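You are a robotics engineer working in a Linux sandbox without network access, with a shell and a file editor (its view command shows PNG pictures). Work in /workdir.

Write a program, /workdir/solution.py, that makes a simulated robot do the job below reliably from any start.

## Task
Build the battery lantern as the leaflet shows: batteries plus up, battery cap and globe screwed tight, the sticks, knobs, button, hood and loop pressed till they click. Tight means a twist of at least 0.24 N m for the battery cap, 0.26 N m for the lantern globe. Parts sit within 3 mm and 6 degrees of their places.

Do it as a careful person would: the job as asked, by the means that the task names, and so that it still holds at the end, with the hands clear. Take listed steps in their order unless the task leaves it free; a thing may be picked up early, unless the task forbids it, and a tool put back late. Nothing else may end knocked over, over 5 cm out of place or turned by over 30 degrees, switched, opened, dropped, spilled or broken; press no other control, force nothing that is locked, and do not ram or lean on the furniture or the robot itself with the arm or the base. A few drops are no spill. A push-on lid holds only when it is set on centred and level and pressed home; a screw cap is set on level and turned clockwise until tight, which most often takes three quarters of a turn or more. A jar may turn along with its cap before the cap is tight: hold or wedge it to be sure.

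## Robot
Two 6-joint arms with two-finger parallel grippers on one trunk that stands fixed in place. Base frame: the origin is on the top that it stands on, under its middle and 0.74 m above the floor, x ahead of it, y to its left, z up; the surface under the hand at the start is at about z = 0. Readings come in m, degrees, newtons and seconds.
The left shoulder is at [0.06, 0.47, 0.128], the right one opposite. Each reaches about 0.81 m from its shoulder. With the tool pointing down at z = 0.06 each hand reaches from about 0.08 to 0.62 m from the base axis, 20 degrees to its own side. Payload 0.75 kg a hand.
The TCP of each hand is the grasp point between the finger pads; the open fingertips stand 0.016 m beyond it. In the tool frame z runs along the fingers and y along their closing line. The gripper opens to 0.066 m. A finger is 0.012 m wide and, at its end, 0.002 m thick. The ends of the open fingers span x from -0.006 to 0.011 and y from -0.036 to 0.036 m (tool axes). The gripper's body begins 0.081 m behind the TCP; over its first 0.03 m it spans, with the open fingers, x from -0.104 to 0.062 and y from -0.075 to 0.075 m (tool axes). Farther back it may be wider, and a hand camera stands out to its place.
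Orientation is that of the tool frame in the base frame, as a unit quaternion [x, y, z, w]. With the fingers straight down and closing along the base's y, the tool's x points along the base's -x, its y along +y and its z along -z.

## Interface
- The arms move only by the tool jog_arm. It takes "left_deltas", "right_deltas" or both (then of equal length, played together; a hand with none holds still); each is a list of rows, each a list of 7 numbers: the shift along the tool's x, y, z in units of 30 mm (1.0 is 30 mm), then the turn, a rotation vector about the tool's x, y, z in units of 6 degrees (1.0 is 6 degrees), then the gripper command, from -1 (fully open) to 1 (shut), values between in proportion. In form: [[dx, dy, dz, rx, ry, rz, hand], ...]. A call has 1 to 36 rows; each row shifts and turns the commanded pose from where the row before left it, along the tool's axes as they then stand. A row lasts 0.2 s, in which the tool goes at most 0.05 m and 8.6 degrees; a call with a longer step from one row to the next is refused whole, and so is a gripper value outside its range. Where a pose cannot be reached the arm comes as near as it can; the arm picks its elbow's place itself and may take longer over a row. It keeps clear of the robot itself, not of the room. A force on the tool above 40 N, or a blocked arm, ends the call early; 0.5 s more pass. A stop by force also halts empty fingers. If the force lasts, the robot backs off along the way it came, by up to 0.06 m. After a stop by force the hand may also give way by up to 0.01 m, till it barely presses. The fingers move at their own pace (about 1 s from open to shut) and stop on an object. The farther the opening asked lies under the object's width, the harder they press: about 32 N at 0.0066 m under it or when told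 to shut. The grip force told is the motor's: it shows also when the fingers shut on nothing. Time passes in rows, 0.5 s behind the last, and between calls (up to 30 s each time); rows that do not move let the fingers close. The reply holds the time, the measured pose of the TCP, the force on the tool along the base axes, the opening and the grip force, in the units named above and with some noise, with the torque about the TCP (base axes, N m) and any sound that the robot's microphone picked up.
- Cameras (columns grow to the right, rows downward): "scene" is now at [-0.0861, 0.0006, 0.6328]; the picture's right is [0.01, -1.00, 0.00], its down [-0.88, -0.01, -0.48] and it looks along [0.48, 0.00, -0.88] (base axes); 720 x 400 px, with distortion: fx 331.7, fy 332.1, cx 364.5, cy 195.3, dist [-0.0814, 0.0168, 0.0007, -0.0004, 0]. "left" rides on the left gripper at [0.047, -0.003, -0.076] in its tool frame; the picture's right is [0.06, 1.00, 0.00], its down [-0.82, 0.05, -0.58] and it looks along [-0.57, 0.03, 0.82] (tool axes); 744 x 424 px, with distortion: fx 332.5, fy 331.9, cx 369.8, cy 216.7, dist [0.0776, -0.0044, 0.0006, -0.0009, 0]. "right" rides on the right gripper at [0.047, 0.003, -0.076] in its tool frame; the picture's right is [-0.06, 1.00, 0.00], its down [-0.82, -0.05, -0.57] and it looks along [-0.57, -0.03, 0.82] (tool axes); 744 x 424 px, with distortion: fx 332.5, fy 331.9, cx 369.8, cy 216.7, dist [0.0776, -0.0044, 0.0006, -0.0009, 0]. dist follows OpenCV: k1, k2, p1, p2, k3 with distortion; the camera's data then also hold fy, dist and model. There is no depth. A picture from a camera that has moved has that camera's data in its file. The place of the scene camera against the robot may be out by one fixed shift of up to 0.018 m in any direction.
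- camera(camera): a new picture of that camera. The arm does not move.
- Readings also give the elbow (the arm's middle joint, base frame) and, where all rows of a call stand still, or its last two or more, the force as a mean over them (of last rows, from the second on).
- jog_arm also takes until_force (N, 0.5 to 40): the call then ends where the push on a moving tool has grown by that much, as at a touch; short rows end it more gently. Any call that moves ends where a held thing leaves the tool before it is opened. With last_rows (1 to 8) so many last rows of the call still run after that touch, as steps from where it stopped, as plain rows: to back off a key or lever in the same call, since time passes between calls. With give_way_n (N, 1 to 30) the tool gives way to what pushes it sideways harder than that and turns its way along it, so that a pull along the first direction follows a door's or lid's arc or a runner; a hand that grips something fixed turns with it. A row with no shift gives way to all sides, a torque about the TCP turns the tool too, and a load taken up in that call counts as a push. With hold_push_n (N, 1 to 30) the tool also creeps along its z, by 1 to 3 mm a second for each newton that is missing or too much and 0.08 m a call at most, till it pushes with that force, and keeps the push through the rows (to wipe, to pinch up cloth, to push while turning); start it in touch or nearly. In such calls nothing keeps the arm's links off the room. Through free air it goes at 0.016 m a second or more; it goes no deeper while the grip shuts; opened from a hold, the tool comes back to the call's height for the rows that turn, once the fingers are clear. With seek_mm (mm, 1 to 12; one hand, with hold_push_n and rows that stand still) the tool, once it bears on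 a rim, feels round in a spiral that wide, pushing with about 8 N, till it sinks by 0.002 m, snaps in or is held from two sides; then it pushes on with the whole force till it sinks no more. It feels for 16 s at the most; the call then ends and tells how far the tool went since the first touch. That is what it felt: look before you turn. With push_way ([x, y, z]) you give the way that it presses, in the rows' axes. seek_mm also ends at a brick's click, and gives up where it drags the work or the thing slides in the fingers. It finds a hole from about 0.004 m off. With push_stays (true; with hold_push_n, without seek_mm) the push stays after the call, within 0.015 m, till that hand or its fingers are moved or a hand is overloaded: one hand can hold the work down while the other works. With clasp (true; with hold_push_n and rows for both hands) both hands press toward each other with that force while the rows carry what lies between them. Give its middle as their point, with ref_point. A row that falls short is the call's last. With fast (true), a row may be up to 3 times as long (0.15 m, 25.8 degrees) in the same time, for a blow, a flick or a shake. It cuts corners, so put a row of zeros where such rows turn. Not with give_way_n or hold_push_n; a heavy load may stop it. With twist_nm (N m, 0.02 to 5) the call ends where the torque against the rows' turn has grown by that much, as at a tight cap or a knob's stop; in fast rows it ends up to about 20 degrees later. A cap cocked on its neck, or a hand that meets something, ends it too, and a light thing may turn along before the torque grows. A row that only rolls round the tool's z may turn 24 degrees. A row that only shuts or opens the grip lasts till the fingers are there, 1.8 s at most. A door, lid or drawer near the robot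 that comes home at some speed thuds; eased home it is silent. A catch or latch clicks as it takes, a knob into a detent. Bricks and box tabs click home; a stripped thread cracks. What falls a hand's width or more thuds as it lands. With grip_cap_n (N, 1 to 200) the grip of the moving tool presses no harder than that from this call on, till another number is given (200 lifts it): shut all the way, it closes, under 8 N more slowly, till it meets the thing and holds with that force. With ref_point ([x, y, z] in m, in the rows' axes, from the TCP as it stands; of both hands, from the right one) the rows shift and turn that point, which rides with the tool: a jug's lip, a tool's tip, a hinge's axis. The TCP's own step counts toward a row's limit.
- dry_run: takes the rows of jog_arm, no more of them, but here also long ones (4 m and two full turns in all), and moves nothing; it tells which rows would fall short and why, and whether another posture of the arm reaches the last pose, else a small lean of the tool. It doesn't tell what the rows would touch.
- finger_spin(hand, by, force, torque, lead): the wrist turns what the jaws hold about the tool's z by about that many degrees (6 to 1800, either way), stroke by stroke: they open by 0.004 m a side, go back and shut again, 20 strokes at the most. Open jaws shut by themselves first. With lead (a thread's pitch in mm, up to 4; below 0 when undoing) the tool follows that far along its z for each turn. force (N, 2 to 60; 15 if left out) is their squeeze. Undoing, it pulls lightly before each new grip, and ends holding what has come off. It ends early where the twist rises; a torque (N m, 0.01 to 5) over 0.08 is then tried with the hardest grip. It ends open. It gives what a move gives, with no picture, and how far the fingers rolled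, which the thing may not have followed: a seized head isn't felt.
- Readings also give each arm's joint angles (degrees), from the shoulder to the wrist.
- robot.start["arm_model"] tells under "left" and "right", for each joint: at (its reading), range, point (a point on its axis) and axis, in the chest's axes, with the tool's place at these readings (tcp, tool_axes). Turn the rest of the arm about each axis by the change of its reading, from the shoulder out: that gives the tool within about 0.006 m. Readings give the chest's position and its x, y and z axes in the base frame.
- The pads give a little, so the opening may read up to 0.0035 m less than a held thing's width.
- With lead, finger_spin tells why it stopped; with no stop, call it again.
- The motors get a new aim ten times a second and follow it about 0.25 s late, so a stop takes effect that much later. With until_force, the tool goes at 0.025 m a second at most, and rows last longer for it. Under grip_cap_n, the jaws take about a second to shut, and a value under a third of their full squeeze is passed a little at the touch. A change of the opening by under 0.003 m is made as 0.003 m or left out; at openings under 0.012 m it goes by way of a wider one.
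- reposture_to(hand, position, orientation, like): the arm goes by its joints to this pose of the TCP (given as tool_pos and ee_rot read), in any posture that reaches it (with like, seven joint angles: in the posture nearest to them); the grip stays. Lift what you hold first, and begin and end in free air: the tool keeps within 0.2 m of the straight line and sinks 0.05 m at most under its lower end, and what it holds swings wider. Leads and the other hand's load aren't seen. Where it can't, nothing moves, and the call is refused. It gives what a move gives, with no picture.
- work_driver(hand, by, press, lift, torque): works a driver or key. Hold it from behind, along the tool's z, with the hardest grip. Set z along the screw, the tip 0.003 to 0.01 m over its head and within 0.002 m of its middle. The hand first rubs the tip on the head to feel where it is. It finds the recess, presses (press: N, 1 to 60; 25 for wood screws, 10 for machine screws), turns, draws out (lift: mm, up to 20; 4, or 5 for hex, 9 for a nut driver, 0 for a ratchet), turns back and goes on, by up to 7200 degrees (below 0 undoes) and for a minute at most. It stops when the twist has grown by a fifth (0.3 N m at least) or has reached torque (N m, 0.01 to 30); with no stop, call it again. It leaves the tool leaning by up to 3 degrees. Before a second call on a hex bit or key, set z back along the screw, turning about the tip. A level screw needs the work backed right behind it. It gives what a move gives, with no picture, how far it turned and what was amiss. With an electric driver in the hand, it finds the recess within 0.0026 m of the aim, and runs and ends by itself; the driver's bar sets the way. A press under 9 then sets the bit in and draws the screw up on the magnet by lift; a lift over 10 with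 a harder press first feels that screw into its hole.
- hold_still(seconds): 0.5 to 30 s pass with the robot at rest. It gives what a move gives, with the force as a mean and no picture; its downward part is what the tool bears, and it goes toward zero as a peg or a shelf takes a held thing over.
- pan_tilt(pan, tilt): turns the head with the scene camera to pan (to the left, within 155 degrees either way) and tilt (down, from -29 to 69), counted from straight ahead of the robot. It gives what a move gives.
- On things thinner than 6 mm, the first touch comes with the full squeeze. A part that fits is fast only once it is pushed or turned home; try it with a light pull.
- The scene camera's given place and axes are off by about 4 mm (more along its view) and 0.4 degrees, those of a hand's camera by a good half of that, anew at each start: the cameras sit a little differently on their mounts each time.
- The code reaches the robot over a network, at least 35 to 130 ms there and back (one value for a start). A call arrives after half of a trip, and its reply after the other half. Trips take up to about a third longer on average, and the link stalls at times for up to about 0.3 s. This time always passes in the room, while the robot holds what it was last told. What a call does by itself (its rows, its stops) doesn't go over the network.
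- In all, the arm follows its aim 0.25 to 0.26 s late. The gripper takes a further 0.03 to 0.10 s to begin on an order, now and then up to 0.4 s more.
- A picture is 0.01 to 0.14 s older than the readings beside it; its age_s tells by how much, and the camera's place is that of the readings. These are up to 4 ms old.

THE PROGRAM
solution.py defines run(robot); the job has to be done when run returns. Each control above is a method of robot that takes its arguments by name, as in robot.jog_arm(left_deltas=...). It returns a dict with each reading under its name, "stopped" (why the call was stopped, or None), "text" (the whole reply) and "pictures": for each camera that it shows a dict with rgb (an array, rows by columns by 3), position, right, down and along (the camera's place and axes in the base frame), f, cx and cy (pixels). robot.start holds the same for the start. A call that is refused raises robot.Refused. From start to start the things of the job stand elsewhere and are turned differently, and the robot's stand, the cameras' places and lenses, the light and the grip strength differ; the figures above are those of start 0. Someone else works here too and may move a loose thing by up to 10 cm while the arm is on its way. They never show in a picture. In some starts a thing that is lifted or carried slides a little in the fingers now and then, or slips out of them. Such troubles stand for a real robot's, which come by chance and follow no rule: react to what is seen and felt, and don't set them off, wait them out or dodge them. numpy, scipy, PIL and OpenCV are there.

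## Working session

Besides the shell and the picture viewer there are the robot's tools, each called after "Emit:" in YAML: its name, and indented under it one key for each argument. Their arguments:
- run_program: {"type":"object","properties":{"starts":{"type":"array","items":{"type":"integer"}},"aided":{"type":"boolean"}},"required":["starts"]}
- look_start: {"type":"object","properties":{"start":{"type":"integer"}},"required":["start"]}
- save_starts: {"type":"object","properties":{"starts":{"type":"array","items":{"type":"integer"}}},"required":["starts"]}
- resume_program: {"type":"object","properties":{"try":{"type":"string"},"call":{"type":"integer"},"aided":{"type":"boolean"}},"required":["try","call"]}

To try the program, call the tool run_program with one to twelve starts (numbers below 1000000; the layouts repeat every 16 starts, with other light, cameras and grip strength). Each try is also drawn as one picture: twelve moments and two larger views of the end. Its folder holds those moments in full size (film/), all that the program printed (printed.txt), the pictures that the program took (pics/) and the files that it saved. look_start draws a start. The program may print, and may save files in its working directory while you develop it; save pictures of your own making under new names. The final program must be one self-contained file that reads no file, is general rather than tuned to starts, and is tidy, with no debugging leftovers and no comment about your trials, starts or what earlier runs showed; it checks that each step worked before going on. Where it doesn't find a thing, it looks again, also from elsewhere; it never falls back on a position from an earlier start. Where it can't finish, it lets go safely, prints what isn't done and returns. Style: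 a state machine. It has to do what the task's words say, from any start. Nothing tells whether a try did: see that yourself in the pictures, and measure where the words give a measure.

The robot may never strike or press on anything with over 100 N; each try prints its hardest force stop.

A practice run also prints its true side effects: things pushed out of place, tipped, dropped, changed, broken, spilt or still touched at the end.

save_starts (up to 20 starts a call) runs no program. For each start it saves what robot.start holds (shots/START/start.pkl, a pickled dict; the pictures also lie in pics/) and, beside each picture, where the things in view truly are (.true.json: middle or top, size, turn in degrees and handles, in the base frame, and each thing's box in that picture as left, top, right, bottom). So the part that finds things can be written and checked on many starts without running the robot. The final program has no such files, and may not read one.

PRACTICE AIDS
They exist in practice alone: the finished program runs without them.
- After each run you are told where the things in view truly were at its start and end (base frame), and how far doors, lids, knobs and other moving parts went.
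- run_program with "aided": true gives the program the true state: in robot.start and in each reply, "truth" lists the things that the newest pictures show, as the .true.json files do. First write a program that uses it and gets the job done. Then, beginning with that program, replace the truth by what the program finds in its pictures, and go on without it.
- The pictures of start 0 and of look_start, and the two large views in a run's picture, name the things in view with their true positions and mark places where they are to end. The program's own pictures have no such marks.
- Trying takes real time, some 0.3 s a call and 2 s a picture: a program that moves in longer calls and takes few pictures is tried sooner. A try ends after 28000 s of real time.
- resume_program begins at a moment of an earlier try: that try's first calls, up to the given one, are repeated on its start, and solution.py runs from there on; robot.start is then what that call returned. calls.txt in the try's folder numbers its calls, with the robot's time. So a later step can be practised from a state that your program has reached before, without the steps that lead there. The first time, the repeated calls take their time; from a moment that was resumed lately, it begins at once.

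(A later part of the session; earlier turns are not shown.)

```bash
cd /workdir && cat src/c_arm.py src/d_motion.py src/e_space.py src/f_calibrate.py
```

```text
# ---------------------------------------------------------------- the arms

def about(axis, angles):
    """Rotations about the y (1) or z (2) axis by an array of angles."""
    first, second = (2, 0) if axis == 1 else (0, 1)
    result = np.zeros(np.shape(angles) + (3, 3))
    result[..., axis, axis] = 1
    result[..., first, first] = result[..., second, second] = np.cos(angles)
    result[..., second, first], result[..., first, second] = np.sin(angles), -np.sin(angles)
    return result


class Chain:
    """The kinematics of one arm. Joints: waist, shoulder, elbow, forearm roll, wrist pitch, wrist roll."""

    def __init__(self, start, side):
        model = start["arm_model"][side]
        points = np.array(model["point"]) + start["chest position"]
        self.shoulder, elbow, wrist = points[1], points[3], points[5]
        tool = np.array(model["tcp"]) + start["chest position"]
        self.upper, self.fore, self.hand = (np.linalg.norm(b - a) for a, b in
                                            ((self.shoulder, elbow), (elbow, wrist), (wrist, tool)))
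        outward = np.cross(model["axis"][1], UP)
        self.crook = np.arctan2((elbow - self.shoulder) @ outward, elbow[2] - self.shoulder[2]) - model["at"][1] * DEG
        self.limits = np.array(model["range"])[[0, 1, 3, 4, 5, 6]] * DEG

    def links(self, joints):
        """Elbow, wrist and the tool's frame for an array of joint angles."""
        q = np.moveaxis(np.asarray(joints), -1, 0)
        waist = about(2, q[0])
        elbow = self.shoulder + self.upper * (waist @ about(1, q[1] + self.crook))[..., 2]
        forearm = waist @ about(1, q[1] + q[2])
        wrist = elbow + self.fore * forearm[..., 2]
        tool = np.zeros(q.shape[1:] + (4, 4))
        tool[..., :3, :3] = forearm @ about(2, q[3]) @ about(1, q[4]) @ about(2, q[5])
        tool[..., :3, 3], tool[..., 3, 3] = wrist + self.hand * tool[..., :3, 2], 1
        return elbow, wrist, tool

    def forward(self, joints):
        return self.links(joints)[2]

    def backward(self, tools):
        """Joint angles for an array of tool frames; nan where the arm is too short."""
        reach = tools[..., :3, 3] - self.hand * tools[..., :3, 2] - self.shoulder
        distance = np.linalg.norm(reach, axis=-1)
        with np.errstate(invalid="ignore"):
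            bend = np.arccos((distance ** 2 - self.upper ** 2 - self.fore ** 2) / (2 * self.upper * self.fore))
        waist = np.arctan2(reach[..., 1], reach[..., 0])
        lean = np.arccos(reach[..., 2] / distance) - np.arctan2(self.fore * np.sin(bend), self.upper + self.fore * np.cos(bend))
        rest = np.swapaxes(about(2, waist) @ about(1, lean + bend), -1, -2) @ tools[..., :3, :3]
        return np.stack([waist, lean - self.crook, bend + self.crook, np.arctan2(rest[..., 1, 2], rest[..., 0, 2]),
                         np.arccos(np.clip(rest[..., 2, 2], -1, 1)), np.arctan2(rest[..., 2, 1], -rest[..., 2, 0])], -1)

    def jacobian(self, joints):
        here = self.forward(joints)
        return np.array([change_between(self.forward(joints + step * 1e-6), here) for step in np.eye(6)]).T / 1e-6

    def weight(self, joints):
        """The lever of the arm's own weight about each joint, in metres."""
        elbow, wrist, tool = self.links(np.asarray(joints)[..., None, :] + np.eye(7, 6, -1) * 1e-6)
        heights = (elbow[..., 2] + wrist[..., 2] + tool[..., 2, 3]) / 2
        return (heights[..., :1] - heights[..., 1:]) / 1e-6

class Link:
    """The robot's controls, with the newest readings and the number of clicks heard."""

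    def __init__(self, robot):
        self.robot, self.state, self.clicks = robot, robot.start, 0

    def call(self, control, **arguments):
        self.state = getattr(self.robot, control)(**arguments)
        return self.state

    def view(self, camera):
        return View(self.robot.camera(camera=camera)["pictures"][camera])


class Arm:
    """One arm with soft joints. Joint angles are as read; tool frames are the true ones, as far as the flaws are known.

    The flaws are an offset for each joint and the sag of shoulder, elbow and wrist under the arm's weight.
    """

    PLAY = np.array([0.22, 0.65, 0.45, 0.15, 0.15, 0.3]) * DEG
    DROOP = np.array([0, 0.4, -0.2, 0, 0.1, 0]) * DEG
    FINE = np.array([0.05, 0.12, 0.12, 0.1, 0.1, 0.3]) * DEG
    STIFFNESS = np.array([92, 330, 260, 49, 86, 30])

    def __init__(self, link, side):
        self.link, self.side = link, side
        self.chain = Chain(link.state, side)
        self.flaws = np.zeros(9)
        self.mount = self.told_mount = inverse(self.read_tool) @ View(link.state["pictures"][side]).frame
        self.pictures = 1
        self.grip = 1 - self.width / 0.033
        self.forget()

    def read(self, name):
        return np.array(self.link.state[f"{self.side}_{name}"], float)

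    @property
    def width(self):
        return min(float(self.read("width")), 0.066)

    @property
    def read_tool(self):
        return pose(Rotation.from_quat(self.read("ee_rot")).as_matrix(), self.read("tool_pos"))

    @property
    def joints(self):
        return self.chain.backward(self.read_tool)

    @property
    def tool(self):
        return self.tool_at(self.joints)

    def bend(self, joints, flaws):
        return flaws[:6] + self.chain.weight(joints) * np.r_[0, flaws[6:9], flaws[8], 0]

    def tool_at(self, joints, flaws=None):
        return self.chain.forward(joints + self.bend(joints, self.flaws if flaws is None else flaws))

    def joints_for(self, tools):
        joints = self.chain.backward(tools)
        return joints - self.bend(joints - self.flaws[:6], self.flaws)

    def look(self):
        """A picture of the hand's camera, placed by the calibrated arm and screened by its fingers."""
        view = self.link.view(self.side)
        self.pictures += 1
        self.told_mount = nudged(self.told_mount, change_between(inverse(self.read_tool) @ view.frame, self.told_mount) / self.pictures)
        view.joints = self.chain.backward(view.frame @ inverse(self.told_mount))
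        view.tool = self.tool_at(view.joints)
        view.frame, view.screens = view.tool @ self.mount, finger_screens(self.width, view.tool)
        return view

    def forget(self):
        """Takes the command to be where the arm is."""
        self.aim, self.droop = self.joints, self.DROOP.copy()

    def jog(self, rows, **options):
        reply = self.link.call("jog_arm", **{f"{self.side}_deltas": rows}, **options)
        return reply["stopped"] or ("out of reach" if "out of reach" in reply["text"] else None)

    def rows(self, aims, pace):
        """The rows that lead the command through the given joint angles."""
        passed = [self.aim]
        for aim in aims:
            frames = self.chain.forward(np.linspace(passed[-1], aim, 9))
            steps = np.array([change_between(after, before) for before, after in zip(frames, frames[1:])])
            count = 8 * (np.linalg.norm(steps.reshape(8, 2, 3), axis=2) / [0.047, 8.2 * DEG]).max() / pace
            passed += list(np.linspace(passed[-1], aim, max(1, int(np.ceil(count))) + 1)[1:])
        frames = self.chain.forward(np.array(passed))
        steps = [inverse(before) @ after for before, after in zip(frames, frames[1:])]
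        return [[*(step[:3, 3] / 0.03).tolist(), *(turn_of(step[:3, :3]) / (6 * DEG)).tolist(), self.grip] for step in steps]

    def send(self, aims, pace=1.0, **options):
        """Leads the command through joint angles; returns why the robot stopped, if it did."""
        rows = self.rows(aims, pace)
        for first in range(0, len(rows), 36):
            stopped = self.jog(rows[first:first + 36], **options)
            if stopped:
                self.forget()
                return stopped
        self.aim = aims[-1]
        return None

    def follow(self, path, pace=1.0, learn=0.7):
        """Goes through joint angles in free air, leading each joint by its play, and rests in the middle of the play."""
        goal, aims, ways = self.joints, [], np.zeros(6)
        for joints in path:
            moving = abs(joints - goal) > self.FINE
            ways, goal = np.where(moving, np.sign(joints - goal), ways), np.where(moving, joints, goal)
            aims.append(goal + ways * self.PLAY - self.droop)
        stopped = self.send(aims + [aims[-1], goal - self.droop], pace)
        if not stopped:
            self.droop += learn * (self.joints - goal)
        return stopped

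    def line(self, goal, step=0.015):
        """Joint angles along the straight way to a tool frame."""
        here = self.tool
        change = change_between(goal, here)
        count = int(np.linalg.norm(change[:3]) / step + np.linalg.norm(change[3:]) / 0.15) + 1
        return self.joints_for(np.array([nudged(here, change * (index + 1) / count) for index in range(count)]))

    def slide(self, goal, pace=0.5):
        return self.follow(self.line(goal), pace)

    def settle(self, goal, across=0.8 * MM, along=1.5 * MM, point=(0, 0, 0.012), tries=6):
        """Corrects the tool's place until a point of the tool is near enough to where it should be."""
        for _ in range(tries):
            miss = apply(self.tool, point) - apply(goal, point)
            if np.linalg.norm(miss[:2]) < across and abs(miss[2]) < along:
                return True
            self.follow([self.joints_for(goal)])
        return False

    def open_to(self, width):
        self.grip = float(np.clip(1 - width / 0.033, -1, 1))
        self.jog([[0] * 6 + [self.grip]])

    def press(self, goal, force, point=(0, 0, 0.012), rest=2):
        """Aims so far beyond a tool frame that the joints' springs give a force at a point of the tool."""
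        joints = self.joints_for(goal)
        torques = self.chain.jacobian(joints).T @ np.r_[force, np.cross(goal[:3, :3] @ point, force)]
        wind = torques / self.STIFFNESS
        return self.send([joints + wind + np.clip(2 * wind, -self.PLAY, self.PLAY) - self.droop] * rest, 0.15)

# ---------------------------------------------------------------- free space

class Block:
    """An obstacle: a box with rounded upright edges, or a cylinder."""

    def __init__(self, frame, radius, low, high, half=(0, 0)):
        self.back, self.radius, self.low, self.high, self.half = inverse(frame), radius, low, high, np.array(half)
        self.middle = apply(frame, [0, 0, (low + high) / 2])
        self.extent = np.hypot(np.hypot(*half) + radius, (high - low) / 2)

    def distance(self, points):
        local = apply(self.back, points)
        flat = np.linalg.norm(np.maximum(abs(local[..., :2]) - self.half, 0), axis=-1) - self.radius
        tall = np.maximum(self.low - local[..., 2], local[..., 2] - self.high)
        return np.where((flat > 0) & (tall > 0), np.hypot(flat, tall), np.maximum(flat, tall))


def blocks_of(kind, frame):
    return [Block(frame, *section) for section in kind.profile]


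def carried(tools, points):
    """Points of the tool's frame for an array of tool frames."""
    return np.einsum("...ij,kj->...ki", tools[..., :3, :3], points) + tools[..., None, :3, 3]


def clearance(points, blocks, far=0.04):
    """The distance from each point to the nearest block, up to `far`."""
    flat = points.reshape(-1, 3)
    least = np.full(len(flat), far)
    for block in blocks:
        near = np.flatnonzero(((flat - block.middle) ** 2).sum(1) < (block.extent + far) ** 2)
        least[near] = np.minimum(least[near], block.distance(flat[near]))
    return least.reshape(points.shape[:-1])


def comfortable(arm, joints):
    """Which postures are well within the joints' ranges and away from the stretched elbow and the straight wrist."""
    low, high = arm.chain.limits.T + np.array([[8], [-8]]) * DEG
    low[[2, 3, 4]], high[3] = (arm.chain.crook + 22 * DEG, -130 * DEG, 14 * DEG), 130 * DEG
    return ((joints > low) & (joints < high)).all(-1)


def gaps(arm, joints, points, blocks):
    """The clearance of each of the hand's points, and of the forearm, from blocks and table, for an array of postures."""
    elbow, wrist, tools = arm.chain.links(joints + arm.flaws[:6])
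    forearm = wrist[:, None] + np.linspace(0, 0.6, 4)[:, None] * (elbow - wrist)[:, None]
    skin = carried(tools, points)
    return np.c_[np.minimum(clearance(skin, blocks), skin[..., 2]), clearance(forearm, blocks, 0.08) - 0.04]


def room(arm, joints, points, blocks):
    return gaps(arm, joints, points, blocks).min(1)


def strain(arm, joints, points, blocks):
    """How awkward each posture is, by its reach, its twist and its nearness to obstacles; infinite where it is impossible."""
    costs = np.full(len(joints), np.inf)
    able = np.flatnonzero(comfortable(arm, joints))
    if len(able):
        joints = joints[able]
        wanted = np.r_[np.interp(-points[:, 2], [-0.01, 0.07], [0.008, 0.025]), [0.03] * 4]
        share = gaps(arm, joints, points, blocks) / wanted
        costs[able] = (4 * np.sort(np.maximum(1 - share, 0) ** 2)[:, -12:].mean(1) + 4 * np.maximum(1 - share.min(1), 0) ** 2
                       + 0.1 * joints[:, 5] ** 2 + (np.maximum(60 * DEG - joints[:, 2], 0) / (25 * DEG)) ** 2)
        costs[able[share.min(1) < 0.12]] = np.inf
    return costs


def raised(arm, joints, height):
    """The posture with the tool at least at a height, and drawn in as far as that takes."""
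    tool = arm.chain.forward(joints)
    tool[2, 3] = max(tool[2, 3], height)
    wrist = tool[:3, 3] - arm.chain.hand * tool[:3, 2] - arm.chain.shoulder
    radius = np.linalg.norm(wrist[:2])
    tool[:2, 3] += wrist[:2] / radius * (np.clip(radius, 0.22, np.sqrt(max(0.575 ** 2 - wrist[2] ** 2, 0.05))) - radius)
    return arm.chain.backward(tool)


def route(arm, goal, points, blocks, margin=0.025):
    """Joint angles that lead to the goal with room all the way, or else the roomiest way found; and its shortfall."""
    start = arm.joints
    ways = [[]] + [[raised(arm, start, height), raised(arm, goal, height)] for height in (0.1, 0.14, 0.18, 0.23, 0.29)]
    chance = np.random.default_rng(0)
    for _ in range(60):
        first, last = (raised(arm, joints, chance.uniform(0.1, 0.3)) for joints in (start, goal))
        ways.append([first, (first + last) / 2 + chance.normal(0, [0.3, 0.3, 0.3, 0.1, 0.3, 0.3]), last])
    ends = room(arm, np.array([start, goal]), points, blocks) - 1.5 * MM
    best = None, np.inf
    for vias in ways:
        if not vias or comfortable(arm, np.array(vias)).all():
            corners = [start, *vias, goal]
            dense = np.vstack([np.linspace(a, b, int(abs(b - a) @ [30, 30, 20, 12, 12, 6]) + 2) for a, b in zip(corners, corners[1:])])
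            places = arm.chain.forward(dense)[:, :3, 3]
            wanted = (ends + 0.25 * np.linalg.norm(places[:, None] - places[[0, -1]], axis=2)).min(1).clip(None, margin)
            shortfall = (wanted - room(arm, dense, points, blocks)).max()
            if shortfall < best[1]:
                best = corners[1:], shortfall
            if shortfall <= 0:
                break
    return best


def stance(arm, tools, opening, blocks, lift):
    """The least awkward of some tool frames that can also be left straight upward, and its cost."""
    above = tools.copy()
    above[:, 2, 3] += lift
    tilts = np.arccos(np.clip(-tools[:, 2, 2], -1, 1))
    joints = arm.joints_for(tools)
    joints[~comfortable(arm, arm.joints_for(above)) | (tilts > 92 * DEG) | (abs(tools[:, 2, 1]) > 0.06)] = np.nan
    costs = strain(arm, joints, hand_points(opening), blocks) + (tilts / (22 * DEG)) ** 2
    return tools[costs.argmin()], costs.min()

# ---------------------------------------------------------------- calibration

def spins(count):
    """Frames turned about z in even steps."""
    return np.array([pose(turn(UP * 2 * np.pi * index / count)) for index in range(count)])


def viewing_tools(arm, point, distances, pitches, count=24, aside=28 * DEG):
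    """Tool frames from which the hand's camera has a point well in view, beside the fingers."""
    sight = np.array([-np.sin(aside), 0, np.cos(aside)])
    tools = [pose(rotation, -rotation @ (arm.mount[:3, 3] + distance * sight))
             for rotation in (turn([0, pitch * DEG, 0]) @ DOWN for pitch in pitches) for distance in distances]
    return (pose(None, point) @ spins(count)[:, None] @ np.array(tools)).reshape(-1, 4, 4)


FLAW_SIZES = np.r_[[0.03] * 6, [0.015] * 3]
SIGHTING_NOISE = np.r_[[0.35 * MM] * 3, [0.13 * DEG] * 3]


def calibration_postures(arm, foot, blocks, count=7):
    """The postures from which pictures of the foot tell most about the arm's flaws, in a short order."""
    joints = arm.joints_for(viewing_tools(arm, foot[:3, 3] + 0.02 * UP, (0.19, 0.24, 0.29), (-45, -25, 0, 20, 35), 12))
    joints = joints[comfortable(arm, joints)]
    joints = joints[room(arm, joints, hand_points(0.066), blocks) > 0.039]
    back = np.linalg.inv(arm.tool_at(joints)) @ foot
    slopes = np.array([[change_between(frame, foot) for frame in arm.tool_at(joints, arm.flaws + step * 1e-4) @ back]
                       for step in np.diag(FLAW_SIZES)]).transpose(1, 2, 0) / 1e-4
    slopes = np.concatenate([slopes, np.tile(np.eye(6)[:, [0, 1, 5]] * 0.02, (len(joints), 1, 1))], 2) / SIGHTING_NOISE[:, None]
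    gains, known, chosen = slopes.transpose(0, 2, 1) @ slopes, np.eye(12), []
    for _ in range(count):
        chosen.append(np.linalg.slogdet(known + gains)[1].argmax())
        known = known + gains[chosen[-1]]
        gains[chosen[-1]] = 0
    order = [joints[index] for index in chosen]
    order.sort(key=lambda posture: posture[5] - posture[0])
    return order if abs(order[0] - arm.joints)[5] < abs(order[-1] - arm.joints)[5] else order[::-1]


def fit_mount(arm, views):
    """Places the camera on the hand by the outlines of the open fingers."""
    for view in views:
        view.frame, view.screens = np.eye(4), []
    fit = Fit(finger_shape(66), views, inverse(arm.told_mount), spread(3, 0.25), scales=(12, 9, 6, 4, 3, 2, 1, 1))
    if fit.quality > 0.3:
        arm.mount = inverse(fit.frame)


def fit_flaws(sightings, guess):
    """Sets the arms' flaws from sightings {arm: [(joints, the foot in the camera's frame)]}; returns the foot's frame."""
    def foot_of(values):
        return nudged(guess, np.r_[values[:2], 0, 0, 0, values[2]])

    def misses(values):
        found = [values[:3] / [0.03, 0.03, 0.1], values[3:4] / 0.01]
        for (arm, seen), flaws in zip(sightings.items(), values[4:].reshape(-1, 9)):
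            found.append(flaws / FLAW_SIZES)
            if seen:
                joints, frames = (np.array(column) for column in zip(*seen))
                frames[:, :3, 3] *= 1 + values[3]
                found += [change_between(frame, foot_of(values)) / SIGHTING_NOISE for frame in arm.tool_at(joints, flaws) @ arm.mount @ frames]
        return np.concatenate(found)

    result = least_squares(misses, np.r_[np.zeros(4), *(arm.flaws for arm in sightings)], x_scale=0.01, loss="soft_l1", f_scale=2)
    for arm, flaws in zip(sightings, result.x[4:].reshape(-1, 9)):
        arm.flaws = flaws
    return foot_of(result.x)
```

```bash
cd /workdir && cat src/g_detect.py src/h_scene.py; echo ------; cat exp/base.py
```

```text
# ---------------------------------------------------------------- finding things

class Plan:
    """A view projected onto the table, as tones that tell how each cell differs from the table's wood."""

    CELL = 2 * MM
    CORNER = np.array([-0.14, -0.8])
    GRID = np.dstack([*np.meshgrid(np.arange(420), np.arange(830), indexing="ij"), np.zeros((420, 830))]) * CELL + [*CORNER, 0]

    def __init__(self, view):
        self.eye = view.eye
        pixels, sight = view.project(self.GRID), unit(self.GRID - view.eye)
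        shown = view.inside(pixels) & (sight @ view.frame[:3, 2] > 0.5) & (sight[..., 2] < -0.38)
        coarse = self.GRID[1::3, 1::3]
        screened = np.zeros(coarse.shape[:2], np.uint8)
        screened[shown[1::3, 1::3]] = hidden(coarse[shown[1::3, 1::3]], view.eye, view.screens)
        self.shown = shown & (cv2.resize(cv2.dilate(screened, np.ones((2, 2))), shown.shape[::-1], interpolation=cv2.INTER_NEAREST) == 0)
        blurred = cv2.GaussianBlur(view.image, (0, 0), max(0.01, 0.16 / view.eye[2] - 0.25))
        logs = np.log(cv2.remap(blurred, *pixels.astype(np.float32).transpose(2, 0, 1), cv2.INTER_LINEAR) + 12)
        tones = logs @ np.array([[1, 0, 0], [-1, 1, 0.5], [0, -1, 0]], np.float32)
        wood = self.shown & (tones[..., 0] > 0.08) & (tones[..., 1] > 0.18) & (tones[..., 2] > 2.1)
        if wood.any():
            tones -= np.median(tones[wood], 0)
        wood = (self.shown & (abs(tones) < [0.1, 0.15, 0.15]).all(-1)).astype(np.float32)
        sums = cv2.blur(np.dstack([tones * wood[..., None], wood]), (131, 131))
        self.tones = (tones - sums[..., :3] / (sums[..., 3:] + 0.02)) * self.shown[..., None]
        self.plain = np.dstack([self.tones, self.shown]).astype(np.float32)
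        self.energy = np.dstack([(self.tones ** 2).sum(-1), ~self.shown]).astype(np.float32)

    def cells(self, points):
        """The row and column in which points show."""
        flat = self.eye[:2] + (points[..., :2] - self.eye[:2]) * self.eye[2] / np.maximum(self.eye[2] - points[..., 2:], 0.03)
        return (flat - self.CORNER) / self.CELL

    def place(self, cell, height):
        """The point at a height that shows in a cell."""
        return self.eye + (np.r_[np.array(cell) * self.CELL + self.CORNER, 0] - self.eye) * (1 - height / self.eye[2])

    def likeness(self, tone):
        tone = np.array(TONES[tone], np.float32)
        distance = self.energy[..., 0] - 2 * cv2.transform(self.tones, tone[None]) + tone @ tone
        return np.maximum(1 - distance / (0.6 * tone @ tone), 0)

    def regions(self, mask, bridge, trim, area):
        """The outlines on the table of a mask's large regions, with small holes bridged and thin parts trimmed."""
        mask = cv2.morphologyEx(mask.astype(np.uint8), cv2.MORPH_CLOSE, np.ones((bridge, bridge)))
        solid = cv2.drawContours(mask, cv2.findContours(mask, cv2.RETR_EXTERNAL, cv2.CHAIN_APPROX_SIMPLE)[0], -1, 1, cv2.FILLED)
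        outlines = cv2.findContours(cv2.morphologyEx(solid, cv2.MORPH_OPEN, np.ones((trim, trim))), cv2.RETR_EXTERNAL, cv2.CHAIN_APPROX_NONE)[0]
        return [(outline[:, 0, ::-1] * self.CELL + self.CORNER).astype(np.float32)
                for outline in outlines if cv2.contourArea(outline) * self.CELL ** 2 > area]

    def boards(self):
        """The frames and half sizes of the dark wooden boards."""
        for outline in self.regions(self.likeness("board") > 0.4, 3, 15, 0.006):
            middle, size, angle = cv2.minAreaRect(outline)
            yield pose(turn(UP * angle * DEG), [*middle, 0]), np.array(size) / 2

    def leaflets(self):
        """The frames of the standing leaflets, at the middle of their lower edge with x pointing behind it, and their half widths."""
        for outline in self.regions(self.likeness("paper") > 0.75, 5, 15, 0.012):
            corners = cv2.approxPolyDP(cv2.convexHull(outline), 0.006, True)[:, 0].astype(float)
            edges = [(end - start, (start + end) / 2) for start, end in zip(corners, np.roll(corners, -1, 0))]
            along, middle = max(edges, key=lambda edge: -edge[0][1] - 2 * abs(edge[0][0]))
            if middle[0] > 0.2:
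                yield pose(turn(UP * (heading(along) + np.pi / 2)), [*middle, 0]), np.linalg.norm(along) / 2

    def draw(self, kind, frame):
        """The tones that a part would show, the cells it would cover, and the corner cell of both."""
        level = apply(inverse(frame), self.eye)[2]
        patches = sorted(kind.sketch, key=lambda patch: -abs(patch[1][:, 2].mean() - level))
        outlines = [self.cells(apply(frame, points)) for _, points in patches]
        corner = np.vstack(outlines).min(0).astype(int) - 5
        size = np.vstack(outlines).max(0).astype(int) + 7 - corner
        canvas = np.zeros((*(3 * size), 4), np.float32)
        for (tone, _), outline in zip(patches, outlines):
            polygon = cv2.convexHull((3 * (outline - corner) + 1).round().astype(np.int32)[:, ::-1].copy())
            cv2.fillConvexPoly(canvas, polygon, (*TONES[tone], 1))
        canvas = cv2.GaussianBlur(cv2.resize(canvas, size[::-1].tolist(), interpolation=cv2.INTER_AREA), (3, 3), 0.7)
        return canvas[..., :3], canvas[..., 3], corner

    def match(self, kind, frame, reach):
        """Moves a part over the table to where it explains most of what is seen in and around it."""
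        tones, cover, corner = self.draw(kind, frame)
        reach = int(reach / self.CELL)
        low, high = corner - reach, corner + cover.shape + reach
        if (low < 0).any() or (high > self.shown.shape).any():
            return Part(kind, frame, 0)
        window, square = np.s_[low[0]:high[0], low[1]:high[1]], (tones ** 2).sum(-1)
        gain = cv2.matchTemplate(self.plain[window], np.dstack([2 * tones, -square]), cv2.TM_CCORR)
        total = cv2.matchTemplate(self.energy[window], np.dstack([2 * cv2.dilate(cover, np.ones((7, 7))) - cv2.dilate(cover, np.ones((3, 3))), 0.4 * square]), cv2.TM_CCORR)
        scores = gain / (total + 0.03 * square.sum())
        best = np.array(np.unravel_index(scores.argmax(), scores.shape))
        shift = (best - reach) * self.CELL * (1 - apply(frame, kind.middle)[2] / self.eye[2])
        return Part(kind, shifted(frame, [*shift, 0]), float(scores.max()))

    def seeds(self, kind, count):
        """The cells that look most like a patch of the part's main tone and size."""
        tone, points = kind.sketch[0]
        size = (kind.radius if kind is not LOOP else 0.008) / self.CELL
        likeness = self.likeness(tone)
        response = cv2.GaussianBlur(likeness, (0, 0), 0.8 * size) - cv2.GaussianBlur(likeness, (0, 0), 1.7 * size)
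        peaks = np.argwhere((response > 0.015) & (response == cv2.dilate(response, np.ones((7, 7)))))
        return peaks[np.argsort(-response[tuple(peaks.T)])[:count]]

    def candidates(self, kind):
        """The likeliest rest of a part at each seed."""
        for cell in self.seeds(kind, 7 + 3 * kind.count):
            found = []
            for rest in kind.rests:
                turns = 12 if kind is FOOT or abs(rest[2, 2]) < 0.5 or kind is LOOP else 4 if kind is CAP else 1
                middle = apply(rest, kind.middle)
                spot = pose(None, self.place(cell, middle[2]) * [1, 1, 0])
                frames = spot @ spins(turns) @ shifted(rest, -middle * [1, 1, 0])
                found += [self.match(kind, frame, 0.008 + 0.2 * kind.height) for frame in frames]
            best = max(found, key=lambda part: part.score)
            if best.score > 0.15 and (best.lying or kind in (FOOT, LOOP)):
                for step in (12, 6, 3):
                    best = max([best] + [self.match(kind, best.turned(way * step * DEG), 0.004) for way in (-1, 1)], key=lambda part: part.score)
            yield best


class Part:
    """A part with its frame, and how well that explained the picture it was found in."""

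    def __init__(self, kind, frame, score=1.0):
        self.kind, self.frame, self.score = kind, frame, score

    @property
    def middle(self):
        return apply(self.frame, self.kind.middle)

    @property
    def lying(self):
        return abs(self.frame[2, 2]) < 0.7

    def turned(self, angle):
        """The part's frame turned about the vertical through its middle."""
        return pose(turn(UP * angle), self.middle) @ shifted(self.frame, -self.middle)

def rod(start, end, radius):
    return Shape().tube(0, radius / MM, 0, np.linalg.norm(end - start) / MM).placed(pose(swing(UP, unit(end - start)), start))


def body_screens(arms, looking=None):
    """The solids of the robot that may hide the table; of the arm that looks, only its base."""
    screens = rod(0 * UP, 0.02 * UP, 0.064) + rod(0 * UP, np.array([-0.2, 0, 0.5]), 0.036)
    for arm in arms:
        floor = arm.chain.shoulder * [1, 1, 0]
        screens += rod(floor - 0.01 * UP, floor + 0.015 * UP, 0.122) + rod(floor, floor + 0.17 * UP, 0.08)
        screens += rod(floor + [0, 0, 0.03], floor + [-0.22, 0, 0.03], 0.075)
        if arm is not looking:
            elbow, wrist, tool = arm.chain.links(arm.joints)
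            screens += rod(arm.chain.shoulder, elbow, 0.06) + rod(elbow, wrist, 0.06)
            screens += Shape().hull(hand_points(0.066) / MM, -10).placed(tool)
    return screens
------
import pickle,base64,time,zlib
np.set_printoptions(suppress=True,precision=2,linewidth=170)
def show(x): return np.round(np.asarray(x)*[1e3,1e3,1e3,57.296,57.296,57.296],2)
class DLink(Link):
    n=0; verbose=False
    def call(self,control,**a):
        r=super().call(control,**a); self.n+=1
        extra=[l for l in r['text'].split('\n') if l and not l.startswith(('t:','left_','right_','chest','head','stops so','left joints','right joints'))]
        if 'snap' in r['text'] and not hasattr(self,'kk'): self.kk=1; print([k for k in r if not k.startswith(('left_','right_'))])
        if extra: print('   >>',self.n,r['t'],' | '.join(extra)[:400])
        self.state={k:v for k,v in r.items() if k!='pictures'}
        if r.get('truth'): self.truth=r['truth']
        return r
    def view(self,camera):
        r=self.robot.camera(camera=camera); self.n+=1; self.truth=r.get('truth'); self.pic=r['pictures'][camera]
        return View(self.pic)
    def __getstate__(self): return {k:v for k,v in self.__dict__.items() if k not in('robot','pic')}
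class X:
    def __init__(s,robot):
        s.L=DLink(robot); s.A={h:Arm(s.L,h) for h in('left','right')}; s.shots=[]
        th=robot.start['truth']; th=th['things'] if isinstance(th,dict) else th
        s.parts=[]
        for t in th:
            n={'lantern globe':'globe','lantern hood':'hood'}.get(t['name'],t['name'])
            if n=='lantern foot': s.foot=pose(None,[*t['centre'][:2],0])
            if n in KINDS:
                R=turn(UP*t['yaw']*DEG)@turn([t['tilt']*DEG,0,0]); k=KINDS[n]; F=pose(R,np.array(t['centre'])-R[:,2]*k.height/2)
                if t['tilt']==0 and F[2,3]<.004: F[2,3]=0
                if not any(p[0] is k and np.linalg.norm(p[1]-F)<.005 for p in s.parts): s.parts.append([k,F])
        if not hasattr(s,'foot'): s.foot=pose(None,np.r_[np.array(min(t['centre'] for t in th if t['name']=='led stick'))[:2]-[.092,.202],0])
    def part(s,n,i=0): return [p for p in s.parts if p[0].name==n][i]
    def blocks(s,skip=None):
        f=s.foot; b=[Block(f,0,0,.006,(.075,.065)),Block(f,.011,0,.0195,(.045,.033)),Block(f@pose(None,[.016,0,0]),.029,0,.042),Block(f@pose(None,[.016,0,0]),.025,0,.054),
           Block(np.eye(4),.06,0,.03),Block(np.eye(4),.04,0,.65),Block(f@pose(None,[.07,.25,0]),0,0,.025,(.045,.075)),Block(f@pose(turn([0,.3,0]),[.25,0,0]),0,0,.28,(.03,.28))]
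        for h in s.A.values(): b.append(Block(pose(None,h.chain.shoulder*[1,1,0]),.09,0,.17))
        for p in s.parts:
            if p is not skip: b+=blocks_of(*p)
        return b
    def go(s,a,q,skip=None,load=None):
        pts=hand_points(a.width)
        if load is not None: pts=np.vstack([pts,load])
        t=time.time(); way,short=route(a,q,pts,s.blocks(skip))
        if short>0: print('route short',short)
        a.follow(way)
    def look(s,a,tag=''):
        v=a.look(); s.shots.append(dict(tag=tag,side=a.side,pic=s.L.pic,frame=v.frame,tool=v.tool,width=a.width,truth=s.L.truth,joints=v.joints)); return v
    def park(s,a):
        k=1 if a.side=='left' else -1; s.go(a,a.joints_for(pose(DOWN,[.3,.52*k,.24])))
    def calibrate(s):
        sight={a:[] for a in s.A.values()}; truth=s.foot.copy()
        for a in s.A.values(): s.park(a)
        for a in s.A.values():
            views=[]
            for q in calibration_postures(a,s.foot,s.blocks()):
                s.go(a,q); v=s.look(a,'foot'); n=len(sight[a])
                f=Fit(FOOT,v,s.foot,spread(10,3),search=70 if n<3 else 25,scales=(8,6,5,4,3,2,1.5,1,1))
                if f.quality>.45: sight[a].append((v.joints,inverse(v.frame)@f.frame))
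                views.append(v)
                if len(views) in(1,7): fit_mount(a,views)
                s.foot=fit_flaws(sight,s.foot)
            print(a.flaws/DEG,show(change_between(a.mount,a.told_mount)),show(change_between(s.foot,truth)))
            s.park(a)
    def save(s,name):
        sh=s.shots; s.shots=[]; pickle.dump(s,open(f'ck_{name}_{s.L.n}.pkl','wb')); s.shots=sh; pickle.dump(sh,open('shots.pkl','wb')); print('checkpoint',name,s.L.n,s.L.state['t'])
    def best(s,a,kind,frame,pitch,opening,skip=None,level=None,lift=.06):
        T,c=stance(a,frame@spins(36)@kind.grasp(pitch*DEG,level),opening,s.blocks(skip),lift); print('best',kind.name,a.joints_for(T)/DEG,round(c,2)); assert np.isfinite(c); return T
    def plan(s,p,target,level=None,lift=.06,pitches=range(-60,61,10)):
        out=[]; kind=p[0]
        for a in s.A.values():
            for pitch in pitches:
                G=spins(36)@kind.grasp(pitch*DEG,level)
                out.append((stance(a,p[1]@G,min(.066,kind.width+.014),s.blocks(p),.06)[1]+stance(a,target@G,kind.width+.006,s.blocks(p),lift)[1],a.side,pitch))
        out.sort(); print('plan',kind.name,[(round(float(c),1),b,d) for c,b,d in out[:3]]); a=s.A[out[0][1]]; o=[b for b in s.A.values() if b is not a][0]
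        if abs(o.tool[1,3])<.5: s.park(o)
        return a,out[0][2]
    def pick(s,a,p,pitch=0,level=None,gap=.014,cap=None):
        kind,F=p; T=s.best(a,kind,F,pitch,min(.066,kind.width+gap),p,level)
        a.grip=-1.; q=a.joints_for(viewing_tools(a,apply(F,[0,0,kind.height/2]),(.15+kind.height/3,.18+kind.height/3),(-40,-30,-20,-10,0,10,20),aside=22*DEG)); c=strain(a,q,hand_points(.066),s.blocks())+np.nan_to_num(((q-a.joints_for(T))**2).sum(1))*5; s.go(a,q[c.argmin()]); v=s.look(a,'find '+kind.name)
        ly=F[2,2]<.5; f=Fit(kind.shape,v,F,spread([8,8,1.2],[1,1,10] if ly else [.3,.3,20]),search=25); print('found',round(f.quality,2),show(change_between(f.frame,F)))
        if f.quality<.3 and kind.name!='globe':
            s.L.view('scene'); th=s.L.truth; th=th['things'] if isinstance(th,dict) else th
            t=min([t for t in th if kind.name in t['name']],key=lambda t:np.linalg.norm(t['centre']-F[:3,3])); d=(t['centre']-apply(F,[0,0,kind.height/2]))*[1,1,0]
            if np.linalg.norm(d)>.01: p[1]=shifted(F,d); return s.pick(a,p,pitch,level,gap,cap)
        p[1]=nudged(F,change_between(f.frame,F)*[1,1,.5,0,0,ly]); T=p[1]@inverse(F)@T
        a.grip=float(max(-1,1-(kind.width+gap)/.033)); H=shifted(T,UP*(apply(F,kind.points)[:,2].max()-T[2,3]+.024)); s.go(a,a.joints_for(H)); a.settle(H,1.5*MM,3*MM,tries=3); a.slide(T); print('settled',a.settle(T,1*MM,1*MM),show(change_between(a.tool,T)))
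        a.grip=1.; a.jog([[0]*6+[1.]],**({} if cap is None else dict(grip_cap_n=cap))); print('width',a.width,a.read('finger_force'))
        s.held=inverse(a.tool)@p[1]; s.held[1,3]-=apply(s.held,UP*(level or kind.level))[1]+kind.aside; a.slide(shifted(T,UP*.05)); print('width',a.width); s.parts=[o for o in s.parts if o is not p]; s.kind=kind
        s.see_held(a)
    def see_held(s,a,v=None):
        v=v or s.look(a,'held '+s.kind.name); R=np.kron(np.eye(2),v.tool[:3,:3])
        f=Fit(s.kind.shape,v,v.tool@s.held,R@spread([2,.3,1],[.5,3,20])@R.T); new=inverse(v.tool)@f.frame; print('held',round(f.quality,2),f.count,show(change_between(new,s.held)),new[:3,3]*1e3); s.held=new
    def aim(s,a,target,pitch=0,up=.03,level=None,ref=None):
        T=s.best(a,s.kind,target,pitch,s.kind.width+.006,level=level,lift=up+.005); load=apply(s.held,s.kind.points); H=shifted(T,UP*up); s.go(a,a.joints_for(H),load=load); a.settle(H,2*MM,2*MM,tries=2)
        v=s.look(a,'aim '+s.kind.name); s.see_held(a,v); v.screens+=s.kind.shape.placed(v.tool@s.held)
        sh,F=ref or (FOOT,s.foot); f=Fit(sh,v,F,spread(1.5,.4)); print('ref',round(f.quality,2),f.count,show(change_between(f.frame,F))); target=f.frame@inverse(F)@target; s.target=target
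        P=T@s.held; P=pose(swing(P[:3,2],target[:3,2])@P[:3,:3],target[:3,3]); return P@inverse(s.held)
    def tell(s,a,T,tag=''): print(tag,'miss',show(change_between(a.tool@s.held,T@s.held)),'F',a.read('force'),'w',a.width,'t',s.L.state['t'])
import sys,types
sol=types.ModuleType('sol'); sys.modules['sol']=sol
for _k,_v in list(globals().items()):
    if isinstance(_v,type) and _v.__module__==__name__: _v.__module__='sol'; setattr(sol,_k,_v)
def load(robot,path):
    x=pickle.load(open(path,'rb')); x.L.robot=robot
    for p in x.parts: p[0]=KINDS[p[0].name]
    return x

def truth(x,name):
    t=x.L.truth; t=t['things'] if isinstance(t,dict) else t
    return [(o['centre'],o['yaw'],o['tilt']) for o in t if name in o['name']]
def capfit(x,a,G,tag='cap'):
    v=x.look(a,tag); K=KINDS['battery cap']
    fs=[Fit(K.shape,v,G@pose(turn(UP*k*15*DEG)),spread([1.5,1.5,1.5],[.3,.3,10]),scales=(5,4,3,2,1,1)) for k in range(8)]; f=max(fs,key=lambda f:f.quality)
    print('capfit',round(f.quality,2),f.frame[:3,3]*1e3,heading(f.frame[:3,0])/DEG%120,truth(x,'battery cap')); return f.frame
```

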